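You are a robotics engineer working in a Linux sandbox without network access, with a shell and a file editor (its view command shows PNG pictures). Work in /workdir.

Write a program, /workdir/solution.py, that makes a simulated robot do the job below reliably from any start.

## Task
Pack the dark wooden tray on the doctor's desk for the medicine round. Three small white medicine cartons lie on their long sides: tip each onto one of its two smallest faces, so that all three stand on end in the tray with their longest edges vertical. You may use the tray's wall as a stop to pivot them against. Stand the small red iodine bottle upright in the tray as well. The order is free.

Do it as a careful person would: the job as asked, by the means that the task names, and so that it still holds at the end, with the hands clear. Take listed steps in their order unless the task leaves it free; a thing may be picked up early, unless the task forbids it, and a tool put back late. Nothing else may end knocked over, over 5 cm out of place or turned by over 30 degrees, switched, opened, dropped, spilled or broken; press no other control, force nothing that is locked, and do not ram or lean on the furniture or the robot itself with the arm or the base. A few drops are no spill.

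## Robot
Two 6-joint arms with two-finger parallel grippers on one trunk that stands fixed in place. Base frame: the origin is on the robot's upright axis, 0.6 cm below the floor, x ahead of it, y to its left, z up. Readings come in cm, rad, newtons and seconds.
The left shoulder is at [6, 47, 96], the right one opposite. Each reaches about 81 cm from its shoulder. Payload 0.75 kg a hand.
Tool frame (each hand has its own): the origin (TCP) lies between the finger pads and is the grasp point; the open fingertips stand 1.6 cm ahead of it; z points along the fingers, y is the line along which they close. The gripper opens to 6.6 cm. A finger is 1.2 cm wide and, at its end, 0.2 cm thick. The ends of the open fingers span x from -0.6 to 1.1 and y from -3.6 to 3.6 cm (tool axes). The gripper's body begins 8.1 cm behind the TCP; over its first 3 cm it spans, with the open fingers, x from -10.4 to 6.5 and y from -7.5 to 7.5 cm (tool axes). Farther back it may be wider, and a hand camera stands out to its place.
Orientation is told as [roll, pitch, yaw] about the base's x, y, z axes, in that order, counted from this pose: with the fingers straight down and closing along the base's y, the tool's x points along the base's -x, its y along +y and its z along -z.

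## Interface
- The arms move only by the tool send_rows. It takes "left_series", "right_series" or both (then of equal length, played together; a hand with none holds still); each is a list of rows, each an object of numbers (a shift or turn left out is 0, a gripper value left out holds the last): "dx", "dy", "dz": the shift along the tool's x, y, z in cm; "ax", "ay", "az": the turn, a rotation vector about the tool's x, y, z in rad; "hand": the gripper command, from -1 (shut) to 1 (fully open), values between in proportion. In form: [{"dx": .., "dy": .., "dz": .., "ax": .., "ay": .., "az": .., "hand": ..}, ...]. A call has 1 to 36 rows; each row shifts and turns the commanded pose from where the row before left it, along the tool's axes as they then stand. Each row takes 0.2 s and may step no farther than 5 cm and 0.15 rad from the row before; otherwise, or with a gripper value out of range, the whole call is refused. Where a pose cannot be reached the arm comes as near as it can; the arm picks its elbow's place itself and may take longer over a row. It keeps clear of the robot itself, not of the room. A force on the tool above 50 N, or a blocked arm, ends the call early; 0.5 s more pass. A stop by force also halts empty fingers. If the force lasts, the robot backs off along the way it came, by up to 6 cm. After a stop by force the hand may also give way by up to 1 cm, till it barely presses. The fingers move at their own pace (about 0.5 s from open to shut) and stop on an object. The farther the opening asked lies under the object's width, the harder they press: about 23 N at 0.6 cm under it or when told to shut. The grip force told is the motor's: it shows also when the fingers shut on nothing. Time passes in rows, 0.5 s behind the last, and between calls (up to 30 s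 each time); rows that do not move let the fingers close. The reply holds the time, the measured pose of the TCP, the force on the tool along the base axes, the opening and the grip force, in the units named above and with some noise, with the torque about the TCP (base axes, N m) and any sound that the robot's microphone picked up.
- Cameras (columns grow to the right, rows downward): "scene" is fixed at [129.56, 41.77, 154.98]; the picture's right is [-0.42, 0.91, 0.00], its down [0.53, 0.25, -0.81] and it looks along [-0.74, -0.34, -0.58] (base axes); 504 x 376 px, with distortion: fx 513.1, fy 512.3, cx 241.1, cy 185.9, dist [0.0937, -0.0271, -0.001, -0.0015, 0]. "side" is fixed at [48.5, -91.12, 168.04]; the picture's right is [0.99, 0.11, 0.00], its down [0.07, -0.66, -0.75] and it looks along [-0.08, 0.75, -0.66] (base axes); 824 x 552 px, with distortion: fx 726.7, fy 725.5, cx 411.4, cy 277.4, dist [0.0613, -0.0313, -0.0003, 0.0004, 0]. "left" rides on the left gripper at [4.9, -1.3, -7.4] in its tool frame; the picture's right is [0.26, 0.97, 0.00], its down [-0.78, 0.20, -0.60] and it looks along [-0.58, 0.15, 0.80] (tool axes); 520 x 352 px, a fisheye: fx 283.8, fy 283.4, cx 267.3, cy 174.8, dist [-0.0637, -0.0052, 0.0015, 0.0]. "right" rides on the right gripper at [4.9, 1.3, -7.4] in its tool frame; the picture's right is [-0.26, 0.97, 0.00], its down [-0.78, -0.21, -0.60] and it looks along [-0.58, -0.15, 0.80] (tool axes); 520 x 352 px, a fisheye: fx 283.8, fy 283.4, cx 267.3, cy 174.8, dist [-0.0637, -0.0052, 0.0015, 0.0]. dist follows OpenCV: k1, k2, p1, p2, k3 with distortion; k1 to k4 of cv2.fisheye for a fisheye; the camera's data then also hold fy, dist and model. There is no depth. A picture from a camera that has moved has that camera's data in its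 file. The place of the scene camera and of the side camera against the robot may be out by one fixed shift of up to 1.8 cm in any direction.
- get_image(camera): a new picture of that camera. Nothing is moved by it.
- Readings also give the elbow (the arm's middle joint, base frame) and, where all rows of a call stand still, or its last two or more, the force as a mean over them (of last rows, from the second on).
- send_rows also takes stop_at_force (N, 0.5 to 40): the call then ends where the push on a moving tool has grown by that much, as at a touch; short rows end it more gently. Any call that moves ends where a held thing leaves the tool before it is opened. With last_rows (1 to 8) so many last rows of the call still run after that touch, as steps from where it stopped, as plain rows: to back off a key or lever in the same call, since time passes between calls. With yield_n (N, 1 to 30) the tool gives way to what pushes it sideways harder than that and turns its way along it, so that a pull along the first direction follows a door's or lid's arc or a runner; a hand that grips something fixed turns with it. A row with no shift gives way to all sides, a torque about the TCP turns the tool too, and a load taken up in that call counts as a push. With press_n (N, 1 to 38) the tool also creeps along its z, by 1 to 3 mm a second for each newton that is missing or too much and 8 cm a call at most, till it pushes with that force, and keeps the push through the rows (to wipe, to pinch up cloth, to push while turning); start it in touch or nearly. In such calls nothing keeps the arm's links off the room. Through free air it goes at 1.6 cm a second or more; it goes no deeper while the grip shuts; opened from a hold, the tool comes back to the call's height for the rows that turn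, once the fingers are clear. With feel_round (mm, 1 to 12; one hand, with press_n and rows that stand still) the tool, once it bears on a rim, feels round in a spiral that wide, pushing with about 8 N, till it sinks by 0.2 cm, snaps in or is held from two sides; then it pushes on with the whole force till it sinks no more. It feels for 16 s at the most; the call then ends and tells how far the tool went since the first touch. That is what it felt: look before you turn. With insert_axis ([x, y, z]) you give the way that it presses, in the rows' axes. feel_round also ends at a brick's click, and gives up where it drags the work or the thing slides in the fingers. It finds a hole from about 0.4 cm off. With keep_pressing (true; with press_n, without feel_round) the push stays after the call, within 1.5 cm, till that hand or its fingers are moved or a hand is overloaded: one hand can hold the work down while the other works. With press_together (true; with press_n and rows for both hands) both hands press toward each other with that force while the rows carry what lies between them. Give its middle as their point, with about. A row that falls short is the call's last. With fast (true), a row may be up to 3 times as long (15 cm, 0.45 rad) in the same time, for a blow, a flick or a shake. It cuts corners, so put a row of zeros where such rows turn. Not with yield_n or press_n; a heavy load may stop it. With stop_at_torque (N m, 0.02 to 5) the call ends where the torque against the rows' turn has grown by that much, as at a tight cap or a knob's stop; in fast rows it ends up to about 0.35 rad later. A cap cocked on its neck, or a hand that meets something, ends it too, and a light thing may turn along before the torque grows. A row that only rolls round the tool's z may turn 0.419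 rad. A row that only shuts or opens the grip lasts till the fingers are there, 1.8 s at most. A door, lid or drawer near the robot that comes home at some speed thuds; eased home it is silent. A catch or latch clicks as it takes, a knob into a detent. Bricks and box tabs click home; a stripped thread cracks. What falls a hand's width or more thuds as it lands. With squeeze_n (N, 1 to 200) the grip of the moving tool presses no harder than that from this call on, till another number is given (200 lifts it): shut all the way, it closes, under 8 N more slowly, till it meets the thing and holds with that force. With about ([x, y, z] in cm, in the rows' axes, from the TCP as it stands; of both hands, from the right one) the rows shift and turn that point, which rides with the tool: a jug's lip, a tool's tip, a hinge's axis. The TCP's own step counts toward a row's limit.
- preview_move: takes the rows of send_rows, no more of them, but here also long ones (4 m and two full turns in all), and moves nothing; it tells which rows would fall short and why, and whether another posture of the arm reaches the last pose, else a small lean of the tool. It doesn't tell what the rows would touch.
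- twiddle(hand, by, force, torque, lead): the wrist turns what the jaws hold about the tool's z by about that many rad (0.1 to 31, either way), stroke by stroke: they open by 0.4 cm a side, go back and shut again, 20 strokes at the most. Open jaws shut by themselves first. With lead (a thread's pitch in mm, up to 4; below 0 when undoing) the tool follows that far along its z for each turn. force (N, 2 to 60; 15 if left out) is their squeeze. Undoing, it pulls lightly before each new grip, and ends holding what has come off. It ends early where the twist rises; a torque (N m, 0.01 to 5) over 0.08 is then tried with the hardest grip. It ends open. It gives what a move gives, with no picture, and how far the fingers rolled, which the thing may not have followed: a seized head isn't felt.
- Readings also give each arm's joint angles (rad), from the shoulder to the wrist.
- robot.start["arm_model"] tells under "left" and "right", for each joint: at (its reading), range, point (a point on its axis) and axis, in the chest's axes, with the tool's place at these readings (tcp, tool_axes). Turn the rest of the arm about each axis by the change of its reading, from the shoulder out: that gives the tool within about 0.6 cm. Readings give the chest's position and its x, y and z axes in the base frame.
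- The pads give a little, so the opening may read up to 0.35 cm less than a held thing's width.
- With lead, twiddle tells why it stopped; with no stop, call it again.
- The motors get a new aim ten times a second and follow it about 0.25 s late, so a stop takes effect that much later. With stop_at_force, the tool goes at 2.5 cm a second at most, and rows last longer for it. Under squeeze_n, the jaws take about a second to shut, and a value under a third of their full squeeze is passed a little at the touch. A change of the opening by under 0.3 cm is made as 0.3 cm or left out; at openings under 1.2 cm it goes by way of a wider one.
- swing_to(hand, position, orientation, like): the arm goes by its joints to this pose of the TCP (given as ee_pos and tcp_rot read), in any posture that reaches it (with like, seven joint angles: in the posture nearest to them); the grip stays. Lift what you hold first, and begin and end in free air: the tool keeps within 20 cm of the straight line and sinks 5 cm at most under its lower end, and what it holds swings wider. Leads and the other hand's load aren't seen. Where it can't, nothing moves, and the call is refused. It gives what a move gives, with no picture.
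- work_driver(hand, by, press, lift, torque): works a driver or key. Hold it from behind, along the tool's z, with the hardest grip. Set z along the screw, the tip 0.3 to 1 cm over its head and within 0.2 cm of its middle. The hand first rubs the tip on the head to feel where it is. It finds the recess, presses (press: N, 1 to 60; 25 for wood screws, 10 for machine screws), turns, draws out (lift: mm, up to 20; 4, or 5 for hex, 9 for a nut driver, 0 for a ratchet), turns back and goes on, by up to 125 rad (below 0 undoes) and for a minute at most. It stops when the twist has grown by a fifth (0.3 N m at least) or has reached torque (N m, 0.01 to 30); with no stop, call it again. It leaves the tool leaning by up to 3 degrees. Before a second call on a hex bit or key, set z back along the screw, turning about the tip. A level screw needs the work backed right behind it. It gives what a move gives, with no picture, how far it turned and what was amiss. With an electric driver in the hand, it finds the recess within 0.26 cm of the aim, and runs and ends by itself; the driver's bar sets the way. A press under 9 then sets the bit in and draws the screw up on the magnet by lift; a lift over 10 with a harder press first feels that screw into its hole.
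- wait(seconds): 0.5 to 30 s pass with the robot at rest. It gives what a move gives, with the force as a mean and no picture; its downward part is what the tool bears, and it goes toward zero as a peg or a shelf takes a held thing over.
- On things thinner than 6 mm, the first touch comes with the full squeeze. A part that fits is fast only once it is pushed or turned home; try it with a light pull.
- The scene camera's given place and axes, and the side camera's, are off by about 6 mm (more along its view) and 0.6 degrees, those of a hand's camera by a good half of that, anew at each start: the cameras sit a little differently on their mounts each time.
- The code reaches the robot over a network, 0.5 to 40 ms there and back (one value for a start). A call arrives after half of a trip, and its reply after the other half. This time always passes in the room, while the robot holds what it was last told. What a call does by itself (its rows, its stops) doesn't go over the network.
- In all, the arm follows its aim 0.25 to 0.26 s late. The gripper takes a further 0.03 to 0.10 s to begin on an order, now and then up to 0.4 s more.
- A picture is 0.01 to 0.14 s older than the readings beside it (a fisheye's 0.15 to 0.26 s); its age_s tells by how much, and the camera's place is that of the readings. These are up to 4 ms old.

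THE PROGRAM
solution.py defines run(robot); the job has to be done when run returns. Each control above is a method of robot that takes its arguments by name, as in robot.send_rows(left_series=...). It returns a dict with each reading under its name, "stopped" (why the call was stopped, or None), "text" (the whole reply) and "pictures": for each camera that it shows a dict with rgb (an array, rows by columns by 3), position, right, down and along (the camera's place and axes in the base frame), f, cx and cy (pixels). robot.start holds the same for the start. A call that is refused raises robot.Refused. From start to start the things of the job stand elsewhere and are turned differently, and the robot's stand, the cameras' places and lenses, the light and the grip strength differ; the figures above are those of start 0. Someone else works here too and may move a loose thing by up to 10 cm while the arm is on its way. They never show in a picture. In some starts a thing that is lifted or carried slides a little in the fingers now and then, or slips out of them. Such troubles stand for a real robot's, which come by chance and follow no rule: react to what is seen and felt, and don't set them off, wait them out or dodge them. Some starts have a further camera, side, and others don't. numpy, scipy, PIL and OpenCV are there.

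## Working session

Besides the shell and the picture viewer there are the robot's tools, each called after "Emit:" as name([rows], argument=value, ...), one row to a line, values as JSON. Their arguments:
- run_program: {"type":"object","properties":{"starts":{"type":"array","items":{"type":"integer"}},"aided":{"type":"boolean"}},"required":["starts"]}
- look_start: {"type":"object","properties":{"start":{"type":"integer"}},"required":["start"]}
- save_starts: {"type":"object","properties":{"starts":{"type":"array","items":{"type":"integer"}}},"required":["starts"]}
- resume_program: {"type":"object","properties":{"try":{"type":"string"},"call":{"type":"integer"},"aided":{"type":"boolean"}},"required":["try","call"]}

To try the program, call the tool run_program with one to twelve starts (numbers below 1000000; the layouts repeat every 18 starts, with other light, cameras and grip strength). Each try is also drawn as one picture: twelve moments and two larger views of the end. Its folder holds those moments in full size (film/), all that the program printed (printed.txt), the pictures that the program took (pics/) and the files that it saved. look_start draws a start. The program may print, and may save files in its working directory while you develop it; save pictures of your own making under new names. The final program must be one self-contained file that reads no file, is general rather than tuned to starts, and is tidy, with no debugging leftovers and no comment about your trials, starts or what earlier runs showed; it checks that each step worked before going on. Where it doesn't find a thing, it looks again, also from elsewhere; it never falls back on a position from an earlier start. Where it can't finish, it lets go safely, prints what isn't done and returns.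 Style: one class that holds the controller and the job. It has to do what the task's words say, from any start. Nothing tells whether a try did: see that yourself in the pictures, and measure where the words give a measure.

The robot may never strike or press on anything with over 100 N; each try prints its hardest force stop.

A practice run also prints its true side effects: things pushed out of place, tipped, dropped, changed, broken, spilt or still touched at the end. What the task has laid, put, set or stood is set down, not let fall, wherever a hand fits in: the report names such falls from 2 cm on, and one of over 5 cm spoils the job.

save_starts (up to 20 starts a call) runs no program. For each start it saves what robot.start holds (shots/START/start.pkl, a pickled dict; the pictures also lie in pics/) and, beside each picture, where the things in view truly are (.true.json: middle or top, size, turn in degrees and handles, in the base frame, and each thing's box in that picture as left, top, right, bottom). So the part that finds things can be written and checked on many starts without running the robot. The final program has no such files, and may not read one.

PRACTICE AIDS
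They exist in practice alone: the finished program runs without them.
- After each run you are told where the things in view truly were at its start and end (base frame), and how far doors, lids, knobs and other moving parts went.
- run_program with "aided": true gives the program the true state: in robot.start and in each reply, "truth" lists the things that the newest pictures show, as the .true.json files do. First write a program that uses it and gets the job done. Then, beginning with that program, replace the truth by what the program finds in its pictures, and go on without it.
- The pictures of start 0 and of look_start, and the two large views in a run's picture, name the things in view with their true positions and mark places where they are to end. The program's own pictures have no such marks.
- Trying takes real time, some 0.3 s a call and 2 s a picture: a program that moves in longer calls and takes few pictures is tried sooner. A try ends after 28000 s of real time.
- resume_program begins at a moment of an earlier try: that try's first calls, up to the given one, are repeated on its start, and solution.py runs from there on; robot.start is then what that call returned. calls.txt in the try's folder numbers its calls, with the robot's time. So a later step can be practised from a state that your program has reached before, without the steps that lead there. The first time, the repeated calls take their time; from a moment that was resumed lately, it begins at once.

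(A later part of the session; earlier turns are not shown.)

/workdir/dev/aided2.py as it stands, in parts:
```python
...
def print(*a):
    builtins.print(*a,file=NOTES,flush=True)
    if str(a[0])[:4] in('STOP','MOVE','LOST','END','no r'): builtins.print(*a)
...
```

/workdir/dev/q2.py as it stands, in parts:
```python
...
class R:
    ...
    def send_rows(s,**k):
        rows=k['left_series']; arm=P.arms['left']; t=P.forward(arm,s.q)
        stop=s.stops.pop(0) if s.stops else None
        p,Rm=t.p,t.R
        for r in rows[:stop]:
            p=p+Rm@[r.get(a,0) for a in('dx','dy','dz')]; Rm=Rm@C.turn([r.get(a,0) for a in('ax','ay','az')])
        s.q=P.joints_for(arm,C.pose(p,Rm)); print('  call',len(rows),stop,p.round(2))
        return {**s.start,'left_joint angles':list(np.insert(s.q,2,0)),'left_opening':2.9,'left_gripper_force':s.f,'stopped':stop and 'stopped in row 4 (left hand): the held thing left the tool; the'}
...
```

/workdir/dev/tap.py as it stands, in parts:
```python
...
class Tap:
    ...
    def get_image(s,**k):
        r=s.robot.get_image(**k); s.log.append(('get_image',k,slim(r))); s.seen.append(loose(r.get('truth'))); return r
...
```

Emit:
run_program(starts=[119,120,121,122,123,124,125,126,127,128,129,130])

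```text
start 119: the program ran to its end; ended at 368 s after 236 calls; force stops 0; side effects: none; picture: runs/077_start119/film.png
truly, at the start (base frame, cm): medicine box middle [28.2, -18.5, 76.6], turned 16.0 degrees; wooden tray middle [51.7, -5.4, 77.3], turned -94.0 degrees; medicine box middle [33.6, -6.1, 76.6], turned 74.0 degrees; medicine box middle [27.9, 0.8, 76.6], turned 96.0 degrees; iodine bottle middle [36.7, 18.4, 78.3], turned -70.0 degrees; wooden tray top [51.7, -5.4, 75.4], turned -94.0 degrees
truly, at the end (base frame, cm): medicine box middle [57.1, -8.5, 79.3], turned 155.0 degrees; wooden tray middle [51.7, -5.4, 77.3], turned -94.0 degrees; medicine box middle [57.5, 1.5, 79.3], turned -25.0 degrees; medicine box middle [46.7, -7.8, 79.3], turned -25.0 degrees; iodine bottle middle [47.5, 1.7, 79.6], turned -51.0 degrees; wooden tray top [51.7, -5.4, 75.4], turned -94.0 degrees
truly, parts that move: desk upper drawer slides from 0 (shut) to 330 (open) mm: 0 at the start, 0 to 0 on the way, 0 at the end; keyboard nine key slides from 0 (shut) to 2 (open) mm: -0 at the start, -0 to -0 on the way, -0 at the end; keyboard eight key slides from 0 (shut) to 2 (open) mm: -0 at the start, -0 to -0 on the way, -0 at the end; keyboard six key slides from 0 (shut) to 2 (open) mm: -0 at the start, -0 to -0 on the way, -0 at the end; keyboard five key slides from 0 (shut) to 2 (open) mm: -0 at the start, -0 to -0 on the way, -0 at the end; keyboard seven key slides from 0 (shut) to 2 (open) mm: -0 at the start, -0 to -0 on the way, -0 at the end; keyboard three key slides from 0 (shut) to 2 (open) mm: -0 at the start, -0 to -0 on the way, -0 at the end; keyboard four key slides from 0 (shut) to 2 (open) mm: -0 at the start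, -0 to -0 on the way, -0 at the end
All three cartons and the bottle stand in the tray.

start 120: the program ran to its end; ended at 369 s after 235 calls; force stops 0; side effects: none; picture: runs/077_start120/film.png
truly, at the start (base frame, cm): medicine box middle [32.4, -12.3, 77.2], turned 64.0 degrees; wooden tray middle [49.8, -2.0, 77.9], turned -91.0 degrees; medicine box middle [27.9, -1.4, 77.2], turned -162.0 degrees; medicine box middle [28.2, 7.1, 77.2], turned 108.0 degrees; iodine bottle middle [29.6, 18.1, 79.0], turned -51.0 degrees; wooden tray top [49.8, -2.0, 76.0], turned -91.0 degrees; mouse mat middle [51.1, -1.4, 74.9], turned -161.0 degrees; keyboard six key middle [65.3, 10.0, 76.5], slid to -0.0 (shut 0.0, open 0.2); keyboard three key middle [65.4, 12.1, 76.4], slid to -0.0 (shut 0.0, open 0.2); keyboard nine key middle [65.2, 7.9, 76.6], slid to -0.0 (shut 0.0, open 0.2); desk upper drawer middle [40.9, 7.1, 60.0], slid to 0.0 (shut 0.0, open 33.0); keyboard five key middle [67.4, 9.9, 76.5], slid to -0.0 (shut 0.0, open 0.2); keyboard two key middle [67.5, 12.0, 76.4], slid to -0.0 (shut 0.0, open 0.2); keyboard eight key middle [67.3, 7.8, 76.6], slid to -0.0 (shut 0.0, open 0.2); keyboard four key middle [69.5, 9.8, 76.5], slid to -0.0 (shut 0.0, open 0.2); keyboard one key middle [69.6, 11.9, 76.4], slid to -0.0 (shut 0.0, open 0.2)
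truly, at the end (base frame, cm): medicine box middle [55.4, -5.5, 79.9], turned 154.0 degrees; wooden tray middle [49.8, -2.0, 77.9], turned -91.0 degrees; medicine box middle [44.8, -5.7, 79.9], turned -26.0 degrees; medicine box middle [52.1, 5.1, 79.9], turned -26.0 degrees; iodine bottle middle [44.4, 4.9, 80.3], turned 33.0 degrees; wooden tray top [49.8, -2.0, 76.0], turned -91.0 degrees
truly, parts that move: keyboard six key slides from 0 (shut) to 2 (open) mm: -0 at the start, -0 to -0 on the way, -0 at the end; keyboard three key slides from 0 (shut) to 2 (open) mm: -0 at the start, -0 to -0 on the way, -0 at the end; keyboard nine key slides from 0 (shut) to 2 (open) mm: -0 at the start, -0 to -0 on the way, -0 at the end; desk upper drawer slides from 0 (shut) to 330 (open) mm: 0 at the start, 0 to 0 on the way, 0 at the end; keyboard five key slides from 0 (shut) to 2 (open) mm: -0 at the start, -0 to -0 on the way, -0 at the end; keyboard two key slides from 0 (shut) to 2 (open) mm: -0 at the start, -0 to -0 on the way, -0 at the end; keyboard eight key slides from 0 (shut) to 2 (open) mm: -0 at the start, -0 to -0 on the way, -0 at the end; keyboard four key slides from 0 (shut) to 2 (open) mm: -0 at the start, -0 to -0 on the way, -0 at the end
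All three cartons and the bottle stand in the tray.

start 121: the program ran to its end; ended at 372 s after 234 calls; force stops 0; side effects: none; picture: runs/077_start121/film.png
truly, at the start (base frame, cm): medicine box middle [37.4, -21.5, 77.2], turned -163.0 degrees; wooden tray middle [58.7, -1.3, 77.8], turned -94.0 degrees; medicine box middle [34.6, -1.1, 77.2], turned 86.0 degrees; medicine box middle [38.4, 7.6, 77.2], turned 160.0 degrees; iodine bottle middle [51.0, 20.2, 78.9], turned -102.0 degrees; wooden tray top [58.7, -1.3, 76.0], turned -94.0 degrees; mouse mat middle [60.0, -0.7, 74.8], turned -164.0 degrees
truly, at the end (base frame, cm): medicine box middle [57.3, -8.1, 79.8], turned 160.0 degrees; wooden tray middle [58.7, -1.2, 77.8], turned -94.0 degrees; medicine box middle [53.5, -0.6, 79.8], turned -20.0 degrees; medicine box middle [64.6, 5.1, 79.8], turned 160.0 degrees; iodine bottle middle [53.9, 6.1, 80.2], turned -60.0 degrees; wooden tray top [58.7, -1.2, 76.0], turned -94.0 degrees
truly, parts that move: desk upper drawer slides from 0 (shut) to 330 (open) mm: 0 at the start, 0 to 0 on the way, 0 at the end; keyboard nine key slides from 0 (shut) to 2 (open) mm: -0 at the start, -0 to -0 on the way, -0 at the end; keyboard six key slides from 0 (shut) to 2 (open) mm: -0 at the start, -0 to -0 on the way, -0 at the end; keyboard eight key slides from 0 (shut) to 2 (open) mm: -0 at the start, -0 to -0 on the way, -0 at the end; keyboard five key slides from 0 (shut) to 2 (open) mm: -0 at the start, -0 to -0 on the way, -0 at the end; keyboard three key slides from 0 (shut) to 2 (open) mm: -0 at the start, -0 to -0 on the way, -0 at the end; keyboard seven key slides from 0 (shut) to 2 (open) mm: -0 at the start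, -0 to -0 on the way, -0 at the end; keyboard print key slides from 0 (shut) to 2 (open) mm: -0 at the start, -0 to -0 on the way, -0 at the end
All three cartons and the bottle stand in the tray.

start 122: the program ran to its end; ended at 437 s after 279 calls; force stops 0; side effects: none; picture: runs/077_start122/film.png
truly, at the start (base frame, cm): medicine box middle [30.0, -16.2, 76.2], turned 95.0 degrees; wooden tray middle [52.3, -4.1, 76.9], turned -96.0 degrees; medicine box middle [30.3, -3.2, 76.2], turned 21.0 degrees; medicine box middle [34.2, 7.4, 76.2], turned -84.0 degrees; iodine bottle middle [30.7, 17.7, 78.0], turned -9.0 degrees; wooden tray top [52.3, -4.1, 75.1], turned -96.0 degrees; mouse mat middle [53.6, -3.6, 73.9], turned -166.0 degrees
truly, at the end (base frame, cm): medicine box middle [46.7, -7.1, 78.9], turned 160.0 degrees; wooden tray middle [52.3, -4.1, 76.9], turned -96.0 degrees; medicine box middle [58.1, -1.5, 78.9], turned 160.0 degrees; medicine box middle [56.9, -11.7, 78.9], turned 160.0 degrees; iodine bottle middle [48.2, 3.5, 79.3], turned -61.0 degrees; wooden tray top [52.3, -4.1, 75.1], turned -96.0 degrees
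truly, parts that move: desk upper drawer slides from 0 (shut) to 330 (open) mm: 0 at the start, 0 to 0 on the way, 0 at the end; keyboard nine key slides from 0 (shut) to 2 (open) mm: -0 at the start, -0 to -0 on the way, -0 at the end; keyboard six key slides from 0 (shut) to 2 (open) mm: -0 at the start, -0 to -0 on the way, -0 at the end; keyboard three key slides from 0 (shut) to 2 (open) mm: -0 at the start, -0 to -0 on the way, -0 at the end; keyboard eight key slides from 0 (shut) to 2 (open) mm: -0 at the start, -0 to -0 on the way, -0 at the end; keyboard five key slides from 0 (shut) to 2 (open) mm: -0 at the start, -0 to -0 on the way, -0 at the end; keyboard two key slides from 0 (shut) to 2 (open) mm: -0 at the start, -0 to -0 on the way, -0 at the end; keyboard seven key slides from 0 (shut) to 2 (open) mm: -0 at the start, -0 to -0 on the way, -0 at the end
A carton slipped out of the fingers.
All three cartons and the bottle stand in the tray.

start 123: the program ran to its end; ended at 422 s after 262 calls; force stops 0; side effects: none; picture: runs/077_start123/film.png
truly, at the start (base frame, cm): medicine box middle [37.3, -20.9, 76.2], turned -137.0 degrees; wooden tray middle [56.0, -3.7, 76.8], turned -93.0 degrees; medicine box middle [38.6, -10.2, 76.2], turned -96.0 degrees; medicine box middle [34.5, -1.2, 76.2], turned -1.0 degrees; iodine bottle middle [39.0, 12.7, 77.9], turned 103.0 degrees; wooden tray top [56.0, -3.7, 75.0], turned -93.0 degrees; mouse mat middle [57.4, -3.2, 73.8], turned -163.0 degrees
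truly, at the end (base frame, cm): medicine box middle [61.4, -7.4, 78.8], turned -3.0 degrees; wooden tray middle [56.0, -3.7, 76.8], turned -93.0 degrees; medicine box middle [58.2, 3.3, 78.8], turned 177.0 degrees; medicine box middle [50.8, -10.4, 78.8], turned 177.0 degrees; iodine bottle middle [51.2, -0.7, 79.2], turned 70.0 degrees; wooden tray top [56.0, -3.7, 75.0], turned -93.0 degrees
truly, parts that move: desk upper drawer slides from 0 (shut) to 330 (open) mm: 0 at the start, 0 to 0 on the way, 0 at the end; keyboard nine key slides from 0 (shut) to 2 (open) mm: -0 at the start, -0 to -0 on the way, -0 at the end; keyboard six key slides from 0 (shut) to 2 (open) mm: -0 at the start, -0 to -0 on the way, -0 at the end; keyboard eight key slides from 0 (shut) to 2 (open) mm: -0 at the start, -0 to -0 on the way, -0 at the end; keyboard seven key slides from 0 (shut) to 2 (open) mm: -0 at the start, -0 to -0 on the way, -0 at the end; keyboard five key slides from 0 (shut) to 2 (open) mm: -0 at the start, -0 to -0 on the way, -0 at the end; keyboard three key slides from 0 (shut) to 2 (open) mm: -0 at the start, -0 to -0 on the way, -0 at the end; keyboard print key slides from 0 (shut) to 2 (open) mm: -0 at the start, -0 to -0 on the way, -0 at the end
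All three cartons and the bottle stand in the tray.

start 124: the program ran to its end; ended at 465 s after 299 calls; force stops 0; side effects: none; picture: runs/077_start124/film.png
truly, at the start (base frame, cm): medicine box middle [31.0, -6.0, 76.5], turned -11.0 degrees; wooden tray middle [51.3, 2.2, 77.1], turned -84.0 degrees; medicine box middle [29.7, 1.6, 76.5], turned -177.0 degrees; medicine box middle [31.1, 9.1, 76.5], turned -79.0 degrees; iodine bottle middle [36.0, 23.5, 78.2], turned -94.0 degrees; wooden tray top [51.3, 2.2, 75.3], turned -84.0 degrees; mouse mat middle [52.5, 3.0, 74.1], turned -154.0 degrees; keyboard three key middle [65.2, 18.0, 75.6], slid to -0.0 (shut 0.0, open 0.2); keyboard six key middle [65.4, 15.9, 75.7], slid to -0.0 (shut 0.0, open 0.2); keyboard nine key middle [65.5, 13.8, 75.8], slid to -0.0 (shut 0.0, open 0.2)
truly, at the end (base frame, cm): medicine box middle [47.1, -5.2, 79.1], turned 152.0 degrees; wooden tray middle [51.3, 2.2, 77.1], turned -84.0 degrees; medicine box middle [46.1, 5.0, 79.1], turned -28.0 degrees; medicine box middle [56.5, 6.0, 79.1], turned -28.0 degrees; iodine bottle middle [48.7, 12.1, 79.5], turned -96.0 degrees; wooden tray top [51.3, 2.2, 75.3], turned -84.0 degrees
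truly, parts that move: keyboard three key slides from 0 (shut) to 2 (open) mm: -0 at the start, -0 to -0 on the way, -0 at the end; keyboard six key slides from 0 (shut) to 2 (open) mm: -0 at the start, -0 to -0 on the way, -0 at the end; keyboard nine key slides from 0 (shut) to 2 (open) mm: -0 at the start, -0 to -0 on the way, -0 at the end; desk upper drawer slides from 0 (shut) to 330 (open) mm: 0 at the start, 0 to 0 on the way, 0 at the end; keyboard eight key slides from 0 (shut) to 2 (open) mm: -0 at the start, -0 to -0 on the way, -0 at the end; keyboard five key slides from 0 (shut) to 2 (open) mm: -0 at the start, -0 to -0 on the way, -0 at the end; keyboard two key slides from 0 (shut) to 2 (open) mm: -0 at the start, -0 to -0 on the way, -0 at the end; keyboard seven key slides from 0 (shut) to 2 (open) mm: -0 at the start, -0 to -0 on the way, -0 at the end
All three cartons and the bottle stand in the tray.

start 125: the program ran to its end; ended at 412 s after 260 calls; force stops 0; side effects: none; picture: runs/077_start125/film.png
truly, at the start (base frame, cm): medicine box middle [37.0, -20.2, 77.2], turned 131.0 degrees; wooden tray middle [56.4, 0.2, 77.9], turned -93.0 degrees; medicine box middle [35.5, -8.2, 77.2], turned 168.0 degrees; medicine box middle [36.1, 7.3, 77.2], turned 109.0 degrees; iodine bottle middle [33.2, 22.6, 79.0], turned 18.0 degrees; wooden tray top [56.4, 0.2, 76.1], turned -93.0 degrees; mouse mat middle [57.8, 0.7, 74.9], turned -163.0 degrees
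truly, at the end (base frame, cm): medicine box middle [61.6, -6.9, 79.9], turned 166.0 degrees; wooden tray middle [56.4, 0.2, 77.9], turned -93.0 degrees; medicine box middle [58.6, 3.9, 79.9], turned -14.0 degrees; medicine box middle [51.5, -2.7, 79.9], turned -14.0 degrees; iodine bottle middle [52.1, 7.3, 80.3], turned -29.0 degrees; wooden tray top [56.4, 0.2, 76.1], turned -93.0 degrees
truly, parts that move: desk upper drawer slides from 0 (shut) to 330 (open) mm: 0 at the start, 0 to 0 on the way, 0 at the end; keyboard nine key slides from 0 (shut) to 2 (open) mm: -0 at the start, -0 to -0 on the way, -0 at the end; keyboard six key slides from 0 (shut) to 2 (open) mm: -0 at the start, -0 to -0 on the way, -0 at the end; keyboard eight key slides from 0 (shut) to 2 (open) mm: -0 at the start, -0 to -0 on the way, -0 at the end; keyboard three key slides from 0 (shut) to 2 (open) mm: -0 at the start, -0 to -0 on the way, -0 at the end; keyboard five key slides from 0 (shut) to 2 (open) mm: -0 at the start, -0 to -0 on the way, -0 at the end; keyboard seven key slides from 0 (shut) to 2 (open) mm: -0 at the start, -0 to -0 on the way, -0 at the end; keyboard two key slides from 0 (shut) to 2 (open) mm: -0 at the start, -0 to -0 on the way, -0 at the end
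All three cartons and the bottle stand in the tray.

start 126: the program ran to its end; ended at 447 s after 281 calls; force stops 0; side effects: none; picture: runs/077_start126/film.png
truly, at the start (base frame, cm): medicine box middle [41.1, -18.9, 77.1], turned 51.0 degrees; wooden tray middle [59.0, 1.8, 77.8], turned -87.0 degrees; medicine box middle [38.2, -5.0, 77.1], turned 57.0 degrees; medicine box middle [41.1, 5.0, 77.1], turned 63.0 degrees; iodine bottle middle [36.0, 12.6, 78.8], turned -72.0 degrees; wooden tray top [59.0, 1.8, 75.9], turned -87.0 degrees; mouse mat middle [60.3, 2.5, 74.7], turned -157.0 degrees
truly, at the end (base frame, cm): medicine box middle [54.3, 1.7, 79.8], turned -14.0 degrees; wooden tray middle [59.0, 1.8, 77.8], turned -87.0 degrees; medicine box middle [64.7, 5.2, 79.8], turned 166.0 degrees; medicine box middle [61.6, -4.9, 79.8], turned -14.0 degrees; iodine bottle middle [54.0, 8.5, 80.1], turned -73.0 degrees; wooden tray top [59.0, 1.8, 75.9], turned -87.0 degrees
truly, parts that move: desk upper drawer slides from 0 (shut) to 330 (open) mm: 0 at the start, 0 to 0 on the way, 0 at the end; keyboard nine key slides from 0 (shut) to 2 (open) mm: -0 at the start, -0 to -0 on the way, -0 at the end; keyboard six key slides from 0 (shut) to 2 (open) mm: -0 at the start, -0 to -0 on the way, -0 at the end; keyboard eight key slides from 0 (shut) to 2 (open) mm: -0 at the start, -0 to -0 on the way, -0 at the end; keyboard three key slides from 0 (shut) to 2 (open) mm: -0 at the start, -0 to -0 on the way, -0 at the end; keyboard five key slides from 0 (shut) to 2 (open) mm: -0 at the start, -0 to -0 on the way, -0 at the end; keyboard two key slides from 0 (shut) to 2 (open) mm: -0 at the start, -0 to -0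 on the way, -0 at the end; keyboard seven key slides from 0 (shut) to 2 (open) mm: -0 at the start, -0 to -0 on the way, -0 at the end
A carton slipped out of the fingers.
All three cartons and the bottle stand in the tray.

start 127: the program ran to its end; ended at 413 s after 260 calls; force stops 0; side effects: none; picture: runs/077_start127/film.png
truly, at the start (base frame, cm): medicine box middle [31.1, -12.3, 76.5], turned 124.0 degrees; wooden tray middle [54.8, 2.3, 77.2], turned -91.0 degrees; medicine box middle [32.1, -2.1, 76.5], turned -171.0 degrees; medicine box middle [38.0, 12.7, 76.5], turned 44.0 degrees; iodine bottle middle [50.0, 23.0, 78.3], turned -150.0 degrees; wooden tray top [54.8, 2.3, 75.3], turned -91.0 degrees; mouse mat middle [56.1, 2.9, 74.2], turned -161.0 degrees; desk upper drawer middle [46.0, 11.5, 59.3], slid to 0.0 (shut 0.0, open 33.0)
truly, at the end (base frame, cm): medicine box middle [56.8, -4.6, 79.2], turned -21.0 degrees; wooden tray middle [54.8, 2.3, 77.2], turned -91.0 degrees; medicine box middle [50.0, 2.3, 79.2], turned -21.0 degrees; medicine box middle [60.5, 5.5, 79.2], turned 159.0 degrees; iodine bottle middle [53.8, 9.2, 79.5], turned -83.0 degrees; wooden tray top [54.8, 2.3, 75.3], turned -91.0 degrees
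truly, parts that move: desk upper drawer slides from 0 (shut) to 330 (open) mm: 0 at the start, 0 to 0 on the way, 0 at the end; keyboard nine key slides from 0 (shut) to 2 (open) mm: -0 at the start, -0 to -0 on the way, -0 at the end; keyboard six key slides from 0 (shut) to 2 (open) mm: -0 at the start, -0 to -0 on the way, -0 at the end; keyboard three key slides from 0 (shut) to 2 (open) mm: -0 at the start, -0 to -0 on the way, -0 at the end; keyboard eight key slides from 0 (shut) to 2 (open) mm: -0 at the start, -0 to -0 on the way, -0 at the end; keyboard five key slides from 0 (shut) to 2 (open) mm: -0 at the start, -0 to -0 on the way, -0 at the end; keyboard two key slides from 0 (shut) to 2 (open) mm: -0 at the start, -0 to -0 on the way, -0 at the end; keyboard seven key slides from 0 (shut) to 2 (open) mm: -0 at the start, -0 to -0 on the way, -0 at the end
All three cartons and the bottle stand in the tray.

start 128: the program ran to its end; ended at 422 s after 271 calls; force stops 0; side effects: none; picture: runs/077_start128/film.png
truly, at the start (base frame, cm): medicine box middle [42.6, -15.6, 76.1], turned -82.0 degrees; wooden tray middle [57.0, 4.9, 76.7], turned -87.0 degrees; medicine box middle [39.2, -2.8, 76.1], turned -133.0 degrees; medicine box middle [32.9, 13.0, 76.1], turned -112.0 degrees; iodine bottle middle [40.0, 21.2, 77.8], turned -93.0 degrees; wooden tray top [57.0, 4.9, 74.9], turned -87.0 degrees; mouse mat middle [58.3, 5.6, 73.7], turned -157.0 degrees
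truly, at the end (base frame, cm): medicine box middle [56.1, -1.9, 78.7], turned 169.0 degrees; wooden tray middle [57.1, 4.8, 76.7], turned -87.0 degrees; medicine box middle [62.2, 8.3, 78.7], turned -11.0 degrees; medicine box middle [52.3, 4.2, 78.7], turned -11.0 degrees; iodine bottle middle [55.1, 11.5, 79.1], turned -106.0 degrees; wooden tray top [57.1, 4.8, 74.9], turned -87.0 degrees
truly, parts that move: desk upper drawer slides from 0 (shut) to 330 (open) mm: 0 at the start, 0 to 0 on the way, 0 at the end; keyboard nine key slides from 0 (shut) to 2 (open) mm: -0 at the start, -0 to -0 on the way, -0 at the end; keyboard six key slides from 0 (shut) to 2 (open) mm: -0 at the start, -0 to -0 on the way, -0 at the end; keyboard eight key slides from 0 (shut) to 2 (open) mm: -0 at the start, -0 to -0 on the way, -0 at the end; keyboard three key slides from 0 (shut) to 2 (open) mm: -0 at the start, -0 to -0 on the way, -0 at the end; keyboard five key slides from 0 (shut) to 2 (open) mm: -0 at the start, -0 to -0 on the way, -0 at the end; keyboard seven key slides from 0 (shut) to 2 (open) mm: -0 at the start, -0 to -0 on the way, -0 at the end; keyboard two key slides from 0 (shut) to 2 (open) mm: -0 at the start, -0 to -0 on the way, -0 at the end
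All three cartons and the bottle stand in the tray.

start 129: the program ran to its end; ended at 379 s after 245 calls; force stops 0; side effects: none; picture: runs/077_start129/film.png
truly, at the start (base frame, cm): medicine box middle [31.6, -20.2, 76.9], turned 143.0 degrees; wooden tray middle [49.9, 1.0, 77.6], turned -92.0 degrees; medicine box middle [29.6, -0.8, 76.9], turned -46.0 degrees; medicine box middle [25.6, 16.0, 76.9], turned 95.0 degrees; iodine bottle middle [28.8, 23.3, 78.7], turned 178.0 degrees; wooden tray top [49.9, 1.0, 75.7], turned -92.0 degrees; mouse mat middle [51.2, 1.6, 74.5], turned -162.0 degrees; keyboard nine key middle [65.5, 10.7, 76.2], slid to -0.0 (shut 0.0, open 0.2); keyboard six key middle [65.6, 12.8, 76.1], slid to -0.0 (shut 0.0, open 0.2); keyboard three key middle [65.7, 14.9, 76.0], slid to -0.0 (shut 0.0, open 0.2); desk upper drawer middle [41.2, 10.3, 59.7], slid to 0.0 (shut 0.0, open 33.0); keyboard eight key middle [67.6, 10.5, 76.2], slid to -0.0 (shut 0.0, open 0.2)
truly, at the end (base frame, cm): medicine box middle [55.3, -6.0, 79.6], turned -16.0 degrees; wooden tray middle [49.9, 1.0, 77.6], turned -92.0 degrees; medicine box middle [44.8, -2.3, 79.6], turned 164.0 degrees; medicine box middle [55.6, 7.4, 79.6], turned -16.0 degrees; iodine bottle middle [44.3, 7.9, 79.9], turned -102.0 degrees; wooden tray top [49.9, 1.0, 75.7], turned -92.0 degrees
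truly, parts that move: keyboard nine key slides from 0 (shut) to 2 (open) mm: -0 at the start, -0 to -0 on the way, -0 at the end; keyboard six key slides from 0 (shut) to 2 (open) mm: -0 at the start, -0 to -0 on the way, -0 at the end; keyboard three key slides from 0 (shut) to 2 (open) mm: -0 at the start, -0 to -0 on the way, -0 at the end; desk upper drawer slides from 0 (shut) to 330 (open) mm: 0 at the start, 0 to 0 on the way, 0 at the end; keyboard eight key slides from 0 (shut) to 2 (open) mm: -0 at the start, -0 to -0 on the way, -0 at the end; keyboard seven key slides from 0 (shut) to 2 (open) mm: -0 at the start, -0 to -0 on the way, -0 at the end; keyboard five key slides from 0 (shut) to 2 (open) mm: -0 at the start, -0 to -0 on the way, -0 at the end; keyboard print key slides from 0 (shut) to 2 (open) mm: -0 at the start, -0 to -0 on the way, -0 at the end
All three cartons and the bottle stand in the tray.

start 130: the program ran to its end; ended at 367 s after 237 calls; force stops 0; side effects: none; picture: runs/077_start130/film.png
truly, at the start (base frame, cm): medicine box middle [33.2, -14.1, 76.5], turned 14.0 degrees; wooden tray middle [50.0, 0.1, 77.1], turned -88.0 degrees; medicine box middle [29.1, -4.8, 76.5], turned 41.0 degrees; medicine box middle [32.2, 9.1, 76.5], turned -21.0 degrees; iodine bottle middle [26.9, 16.0, 78.2], turned 150.0 degrees; wooden tray top [50.0, 0.1, 75.3], turned -88.0 degrees; mouse mat middle [51.3, 0.8, 74.1], turned -158.0 degrees; keyboard three key middle [64.8, 15.0, 75.6], slid to -0.0 (shut 0.0, open 0.2); keyboard six key middle [64.8, 12.9, 75.7], slid to -0.0 (shut 0.0, open 0.2); keyboard nine key middle [64.8, 10.8, 75.8], slid to -0.0 (shut 0.0, open 0.2)
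truly, at the end (base frame, cm): medicine box middle [55.9, -6.5, 79.1], turned 167.0 degrees; wooden tray middle [50.1, 0.0, 77.1], turned -87.0 degrees; medicine box middle [45.3, -3.7, 79.1], turned 167.0 degrees; medicine box middle [55.5, 3.8, 79.1], turned 167.0 degrees; iodine bottle middle [44.7, 7.1, 79.5], turned -120.0 degrees; wooden tray top [50.1, 0.0, 75.3], turned -87.0 degrees
truly, parts that move: keyboard three key slides from 0 (shut) to 2 (open) mm: -0 at the start, -0 to -0 on the way, -0 at the end; keyboard six key slides from 0 (shut) to 2 (open) mm: -0 at the start, -0 to -0 on the way, -0 at the end; keyboard nine key slides from 0 (shut) to 2 (open) mm: -0 at the start, -0 to -0 on the way, -0 at the end; desk upper drawer slides from 0 (shut) to 330 (open) mm: 0 at the start, 0 to 0 on the way, 0 at the end; keyboard eight key slides from 0 (shut) to 2 (open) mm: -0 at the start, -0 to -0 on the way, -0 at the end; keyboard five key slides from 0 (shut) to 2 (open) mm: -0 at the start, -0 to -0 on the way, -0 at the end; keyboard two key slides from 0 (shut) to 2 (open) mm: -0 at the start, -0 to -0 on the way, -0 at the end; keyboard seven key slides from 0 (shut) to 2 (open) mm: -0 at the start, -0 to -0 on the way, -0 at the end
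All three cartons and the bottle stand in the tray.
```

View /workdir/runs/077_start122/film.png

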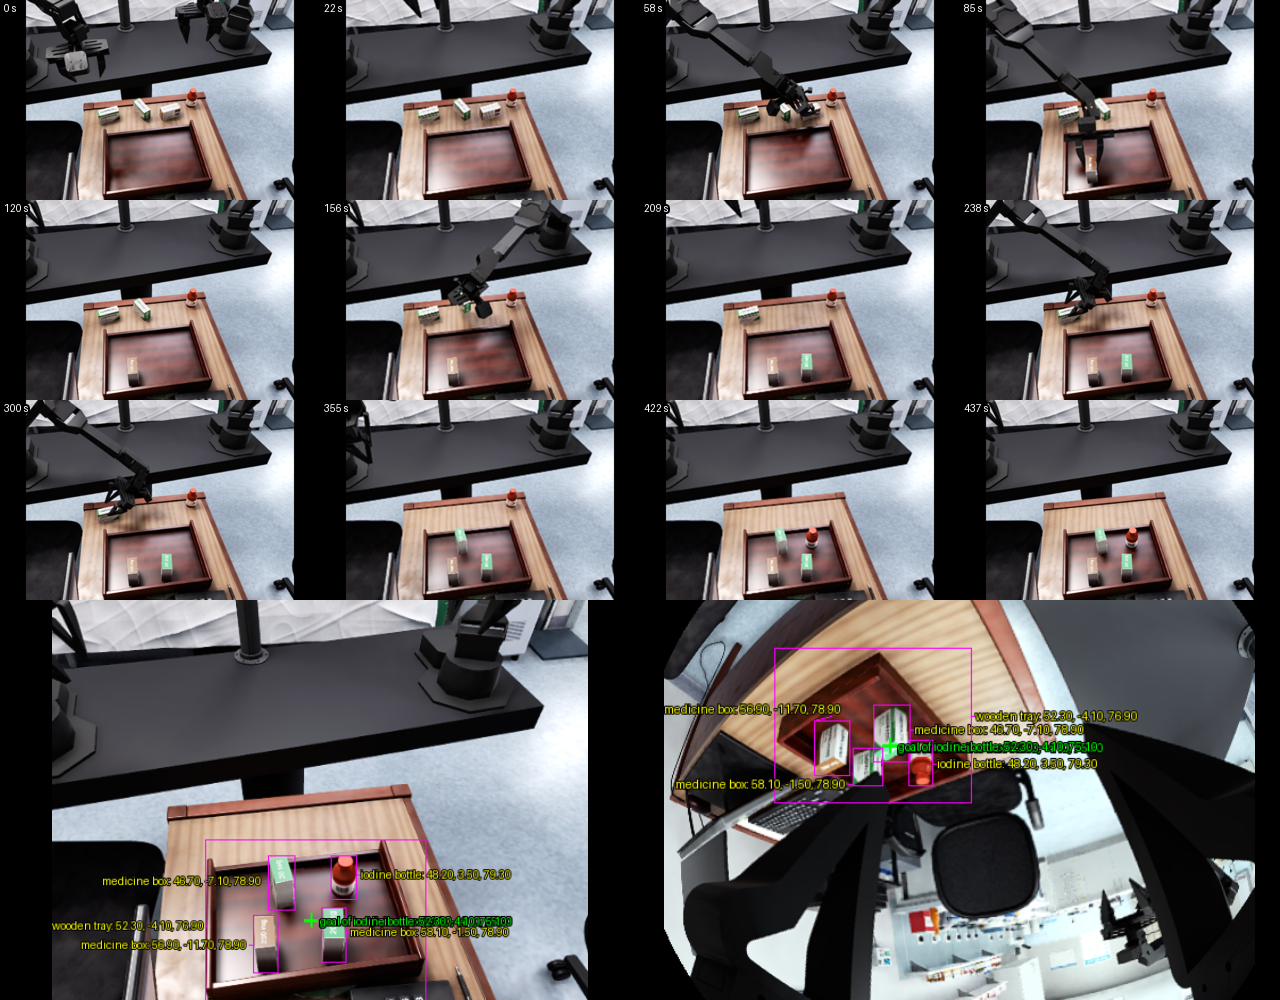

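View /workdir/runs/077_start126/film.png

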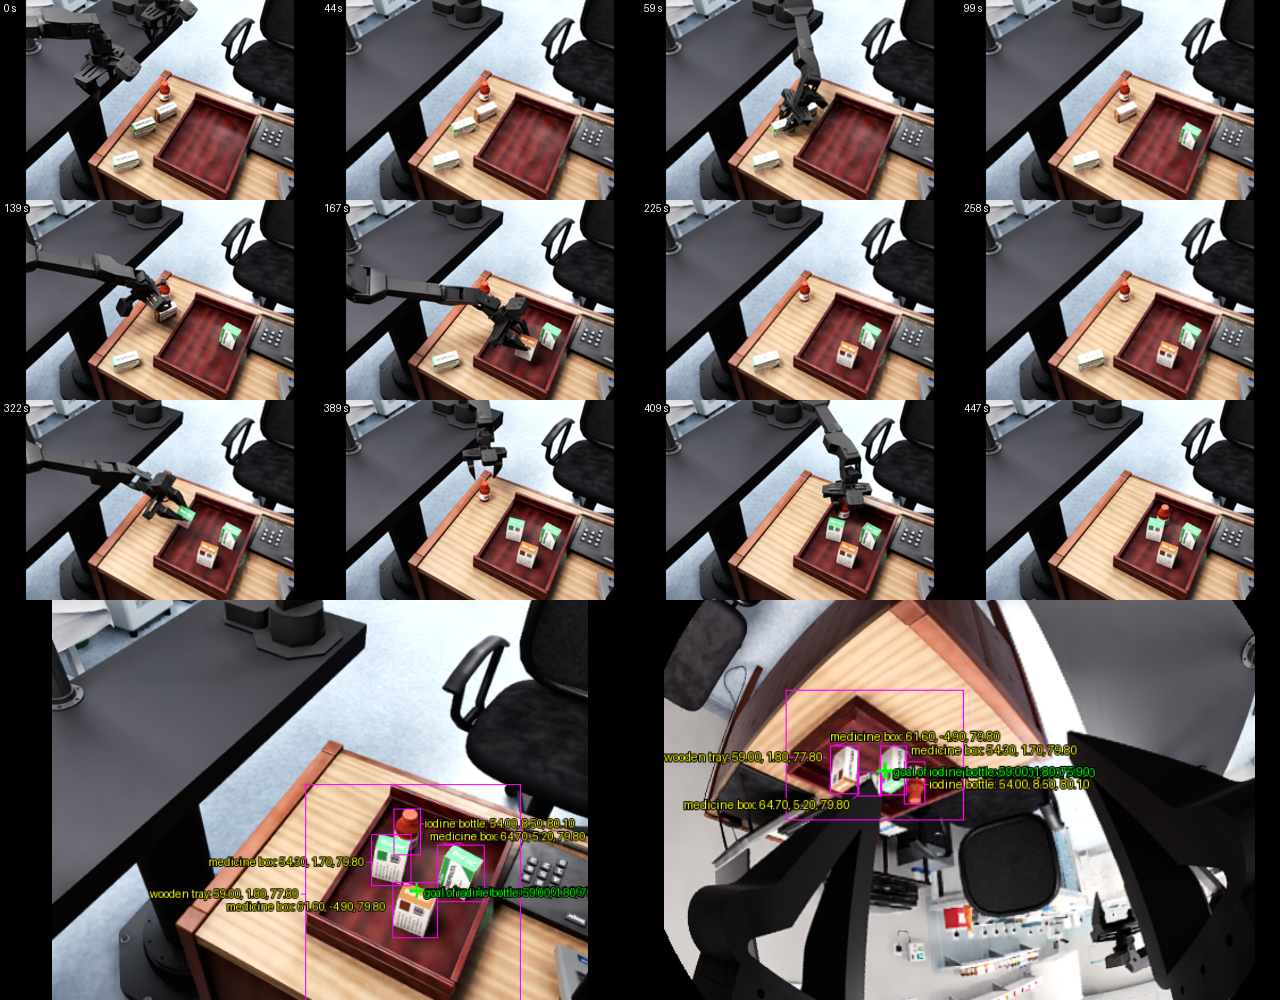

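```bash
cd /workdir/runs && ls 077_start122 && head -5 077_start122/calls.txt | cut -c1-250; grep -n -i "stop\|left the\|thud" 077_start*/calls.txt | cut -c1-220 | head -50
```

```text
calls.txt
film
film.png
pics
printed.txt
solution.py
1 1.0 s send_rows
2 4.5 s send_rows
3 5.4 s send_rows
4 9.0 s send_rows
5 11.3 s send_rows
```

```bash
cd /workdir/runs && awk '$2>215 && $2<275' 077_start122/calls.txt | tr '\n' ';'; echo; ls 077_start122/pics | grep png | tr '\n' ' '; echo; awk '$2>215 && $2<275' 077_start126/calls.txt | tr '\n' ';'; echo;  ls 077_start126/pics | grep png | tr '\n' ' '
```

```text
132 228.9 s send_rows;133 232.7 s send_rows;134 232.7 s get_image;135 232.7 s get_image;136 232.8 s get_image;137 232.8 s get_image;138 234.4 s send_rows;139 236.6 s send_rows;140 237.7 s send_rows;141 237.7 s get_image;142 237.7 s get_image;143 237.8 s get_image;144 237.8 s get_image;145 240.3 s send_rows;146 242.0 s send_rows;147 243.3 s send_rows;148 243.3 s get_image;149 245.9 s send_rows;150 247.0 s send_rows;151 247.0 s get_image;152 250.5 s send_rows;153 251.7 s send_rows;154 254.2 s send_rows;155 255.5 s send_rows;156 259.1 s send_rows;157 260.8 s send_rows;158 263.1 s send_rows;159 263.1 s get_image;160 265.9 s send_rows;161 265.9 s get_image;162 268.4 s send_rows;163 268.5 s get_image;164 270.8 s send_rows;165 270.8 s get_image;166 273.6 s send_rows;167 273.6 s get_image;
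000_left.png 000_right.png 000_scene.png 000_side.png 008_left.png 010_left.png 013_left.png 015_right.png 018_right.png 020_right.png 021_scene.png 022_side.png 027_scene.png 028_right.png 029_left.png 030_side.png 035_scene.png 036_right.png 037_left.png 038_side.png 043_right.png 046_right.png 050_scene.png 051_right.png 052_left.png 053_side.png 074_left.png 077_left.png 079_left.png 081_right.png 084_right.png 086_right.png 087_scene.png 088_side.png 092_scene.png 093_right.png 094_left.png 095_side.png 099_scene.png 100_right.png 101_left.png 102_side.png 107_left.png 111_left.png 115_scene.png 116_right.png 117_left.png 118_side.png 140_left.png 142_left.png 144_left.png 146_right.png 149_right.png 151_right.png 152_scene.png 153_side.png 157_scene.png 158_right.png 159_left.png 160_side.png 164_scene.png 165_right.png 166_left.png 167_side.png 171_right.png 174_right.png 183_left.png 186_left.png 188_left.png 190_right.png 192_right.png 194_right.png 195_scene.png 196_side.png 200_scene.png 201_right.png 202_left.png 203_side.png 207_scene.png 208_right.png 209_left.png 210_side.png 214_right.png 217_right.png 222_scene.png 223_right.png 224_left.png 225_side.png 243_left.png 245_left.png 247_left.png 250_right.png 252_right.png 254_right.png 255_scene.png 256_side.png 259_scene.png 260_right.png 261_left.png 262_side.png 265_scene.png 266_right.png 267_left.png 268_side.png 272_left.png 275_left.png 278_scene.png 279_right.png 280_left.png 281_side.png 297_left.png 299_left.png 301_left.png 303_right.png 305_right.png 307_right.png 308_scene.png 309_side.png 
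131 224.9 s send_rows;132 228.8 s send_rows;133 228.8 s get_image;134 228.9 s get_image;135 228.9 s get_image;136 228.9 s get_image;137 231.7 s send_rows;138 231.7 s get_image;139 231.7 s get_image;140 231.7 s get_image;141 231.8 s get_image;142 233.3 s send_rows;143 234.5 s send_rows;144 235.6 s send_rows;145 237.0 s send_rows;146 238.8 s send_rows;147 239.9 s send_rows;148 241.2 s send_rows;149 242.7 s send_rows;150 244.0 s send_rows;151 244.1 s get_image;152 246.5 s send_rows;153 247.7 s send_rows;154 250.4 s send_rows;155 251.7 s send_rows;156 255.7 s send_rows;157 258.2 s send_rows;158 260.7 s send_rows;159 260.7 s get_image;160 263.4 s send_rows;161 263.5 s get_image;162 266.1 s send_rows;163 266.1 s get_image;164 268.5 s send_rows;165 268.5 s get_image;166 271.3 s send_rows;167 271.3 s get_image;168 273.8 s send_rows;169 273.9 s get_image;170 273.9 s get_image;171 273.9 s get_image;
000_left.png 000_right.png 000_scene.png 000_side.png 008_left.png 010_left.png 013_left.png 015_right.png 018_right.png 020_right.png 021_scene.png 022_side.png 027_scene.png 028_right.png 029_left.png 030_side.png 033_scene.png 034_right.png 035_left.png 036_side.png 041_left.png 044_left.png 048_scene.png 049_right.png 050_left.png 051_side.png 072_left.png 075_left.png 077_left.png 079_right.png 082_right.png 084_right.png 085_scene.png 086_side.png 091_scene.png 092_right.png 093_left.png 094_side.png 098_scene.png 099_right.png 100_left.png 101_side.png 107_right.png 111_right.png 116_scene.png 117_right.png 118_left.png 119_side.png 139_left.png 141_left.png 143_left.png 145_right.png 148_right.png 150_right.png 151_scene.png 152_side.png 156_scene.png 157_right.png 158_left.png 159_side.png 161_scene.png 162_right.png 163_left.png 164_side.png 175_right.png 184_left.png 186_left.png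 188_left.png 190_right.png 192_right.png 195_right.png 196_scene.png 197_side.png 201_scene.png 202_right.png 203_left.png 204_side.png 209_scene.png 210_right.png 211_left.png 212_side.png 216_right.png 219_right.png 224_scene.png 225_right.png 226_left.png 227_side.png 245_left.png 247_left.png 249_left.png 252_right.png 254_right.png 256_right.png 257_scene.png 258_side.png 262_scene.png 263_right.png 264_left.png 265_side.png 269_scene.png 270_right.png 271_left.png 272_side.png 276_left.png 279_left.png 282_scene.png 283_right.png 284_left.png 285_side.png 301_left.png 303_left.png 305_left.png 307_right.png 309_right.png 311_right.png 312_scene.png 313_side.png 
```

```bash
cd /workdir/runs && python - <<'E'
import cv2,numpy as np
a=[cv2.imread(f) for f in ['077_start122/pics/171_right.png','077_start122/pics/174_right.png','077_start122/pics/217_right.png','077_start126/pics/162_right.png','077_start126/pics/175_right.png','077_start126/pics/219_right.png']]
cv2.imwrite('/workdir/dev/slips77.png',np.vstack([np.hstack(a[:3]),np.hstack(a[3:])]))
E
```

```text
(no output)
```

View /workdir/dev/slips77.png

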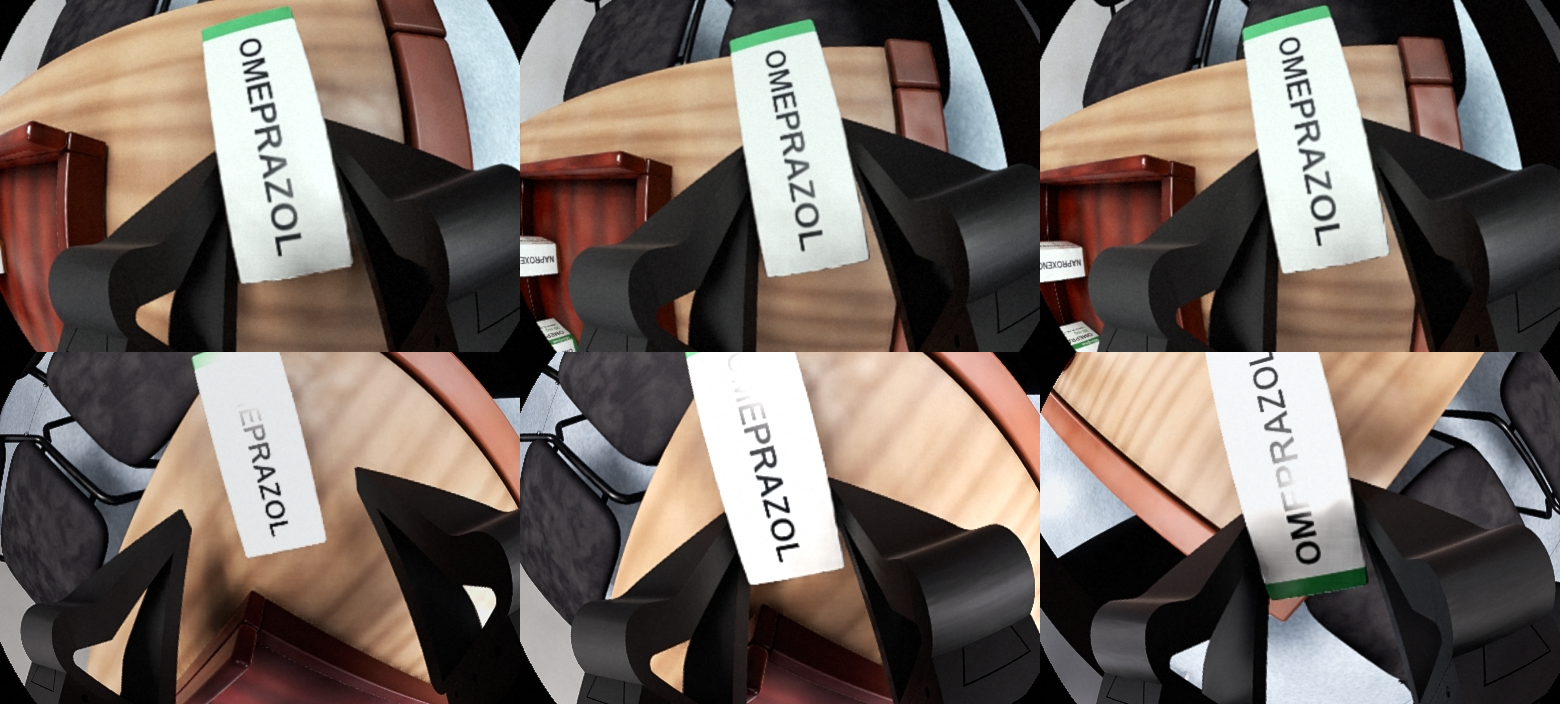

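```bash
cd /workdir && cp dev/clean.py dev/clean_077.py && cmp solution.py dev/clean_077.py && cat > solution.py <<'E'
def run(robot):
    s=robot.start
    print(s.get('stopped'), s.get('right_ee_pos'), s.get('right_opening'), s.get('right_gripper_force'), s.get('heard'))
    for i in range(4):
        r=robot.send_rows(right_series=[{'dx':0.0}]*3)
        print(r['right_ee_pos'], r['right_tcp_rot'], r['right_opening'], r['right_gripper_force'], r['stopped'])
    r=robot.get_image(camera='right')
    print([(t['centre'],t.get('tilt'),t.get('foot_top_z')) for t in r['truth'] if t['name'].startswith('med')])
E
```

```text
(no output)
```

Emit:
resume_program(try="077_start122", call=150, aided=true)

```text
start 122: the program ran to its end; ended at 252 s after 5 calls; force stops 0; side effects: sample box is still touched; picture: runs/078_start122/film.png
truly, at the start (base frame, cm): medicine box middle [30.0, -16.2, 76.2], turned 95.0 degrees; wooden tray middle [52.3, -4.1, 76.9], turned -96.0 degrees; medicine box middle [30.3, -3.2, 76.2], turned 21.0 degrees; medicine box middle [34.2, 7.4, 76.2], turned -84.0 degrees; iodine bottle middle [30.7, 17.7, 78.0], turned -9.0 degrees; wooden tray top [52.3, -4.1, 75.1], turned -96.0 degrees; mouse mat middle [53.6, -3.6, 73.9], turned -166.0 degrees
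truly, at the end (base frame, cm): medicine box middle [29.3, -16.7, 80.9], turned 95.0 degrees; wooden tray middle [52.3, -4.1, 76.9], turned -96.0 degrees; medicine box middle [58.1, -1.5, 78.9], turned -159.0 degrees; medicine box middle [56.9, -11.7, 78.9], turned -159.0 degrees; iodine bottle middle [30.7, 17.7, 78.0], turned -9.0 degrees; wooden tray top [52.3, -4.1, 75.1], turned -96.0 degrees; mouse mat middle [53.6, -3.6, 73.9], turned -166.0 degrees; keyboard nine key middle [68.6, 4.3, 75.6], slid to -0.0 (shut 0.0, open 0.2)
truly, parts that move: keyboard nine key slides from 0 (shut) to 2 (open) mm: -0 at the start, -0 to -0 on the way, -0 at the end; keyboard six key slides from 0 (shut) to 2 (open) mm: -0 at the start, -0 to -0 on the way, -0 at the end; keyboard three key slides from 0 (shut) to 2 (open) mm: -0 at the start, -0 to -0 on the way, -0 at the end; keyboard eight key slides from 0 (shut) to 2 (open) mm: -0 at the start, -0 to -0 on the way, -0 at the end; keyboard five key slides from 0 (shut) to 2 (open) mm: -0 at the start, -0 to -0 on the way, -0 at the end; keyboard two key slides from 0 (shut) to 2 (open) mm: -0 at the start, -0 to -0 on the way, -0 at the end; keyboard seven key slides from 0 (shut) to 2 (open) mm: -0 at the start, -0 to -0 on the way, -0 at the end; keyboard four key slides from 0 (shut) to 2 (open) mm: -0 at the start, -0 to -0 on the way, -0 at the end
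None [29.77, -15.37, 82.46] 2.9 3.1 None
[29.77, -15.37, 82.47] [-0.059, 0.83, 1.637] 2.9 2.8 None
[29.77, -15.37, 82.47] [-0.059, 0.83, 1.637] 2.9 3.1 None
[29.77, -15.37, 82.47] [-0.059, 0.83, 1.637] 2.9 2.4 None
[29.77, -15.37, 82.47] [-0.059, 0.83, 1.637] 2.9 2.8 None
[([29.3, -16.7, 80.9], 1, [78.3, 83.5]), ([58.1, -1.5, 78.9], 90, [75.0, 82.8]), ([56.9, -11.7, 78.9], 90, [75.0, 82.8])]
```

Emit:
resume_program(try="077_start122", call=152, aided=true)

```text
start 122: the program ran to its end; ended at 255 s after 5 calls; force stops 0; side effects: none; picture: runs/079_start122/film.png
truly, at the start (base frame, cm): medicine box middle [30.0, -16.2, 76.2], turned 95.0 degrees; wooden tray middle [52.3, -4.1, 76.9], turned -96.0 degrees; medicine box middle [30.3, -3.2, 76.2], turned 21.0 degrees; medicine box middle [34.2, 7.4, 76.2], turned -84.0 degrees; iodine bottle middle [30.7, 17.7, 78.0], turned -9.0 degrees; wooden tray top [52.3, -4.1, 75.1], turned -96.0 degrees; mouse mat middle [53.6, -3.6, 73.9], turned -166.0 degrees
truly, at the end (base frame, cm): medicine box middle [32.6, -16.3, 76.2], turned 62.0 degrees; wooden tray middle [52.3, -4.1, 76.9], turned -96.0 degrees; medicine box middle [58.1, -1.5, 78.9], turned -159.0 degrees; medicine box middle [56.9, -11.7, 78.9], turned -159.0 degrees; iodine bottle middle [30.7, 17.7, 78.0], turned -9.0 degrees; wooden tray top [52.3, -4.1, 75.1], turned -96.0 degrees; mouse mat middle [53.6, -3.6, 73.9], turned -166.0 degrees; desk upper drawer middle [44.3, 5.8, 59.0], slid to 0.0 (shut 0.0, open 33.0)
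truly, parts that move: desk upper drawer slides from 0 (shut) to 330 (open) mm: 0 at the start, 0 to 0 on the way, 0 at the end; keyboard nine key slides from 0 (shut) to 2 (open) mm: -0 at the start, -0 to -0 on the way, -0 at the end
stopped in row 9 (right hand): the held thing left the tool; the commanded pose is now the measured one [30.31, -15.05, 88.46] 2.8 0.0 None
[30.29, -15.05, 88.46] [-0.166, 0.791, 1.541] 2.8 0.0 None
[30.29, -15.05, 88.46] [-0.166, 0.791, 1.541] 2.8 0.1 None
[30.29, -15.05, 88.46] [-0.166, 0.791, 1.541] 2.8 0.1 None
[30.29, -15.05, 88.46] [-0.166, 0.791, 1.541] 2.8 0.0 None
[([32.6, -16.3, 76.2], 0, [73.7, 78.7]), ([58.1, -1.5, 78.9], 90, [75.0, 82.8]), ([56.9, -11.7, 78.9], 90, [75.0, 82.8])]
```

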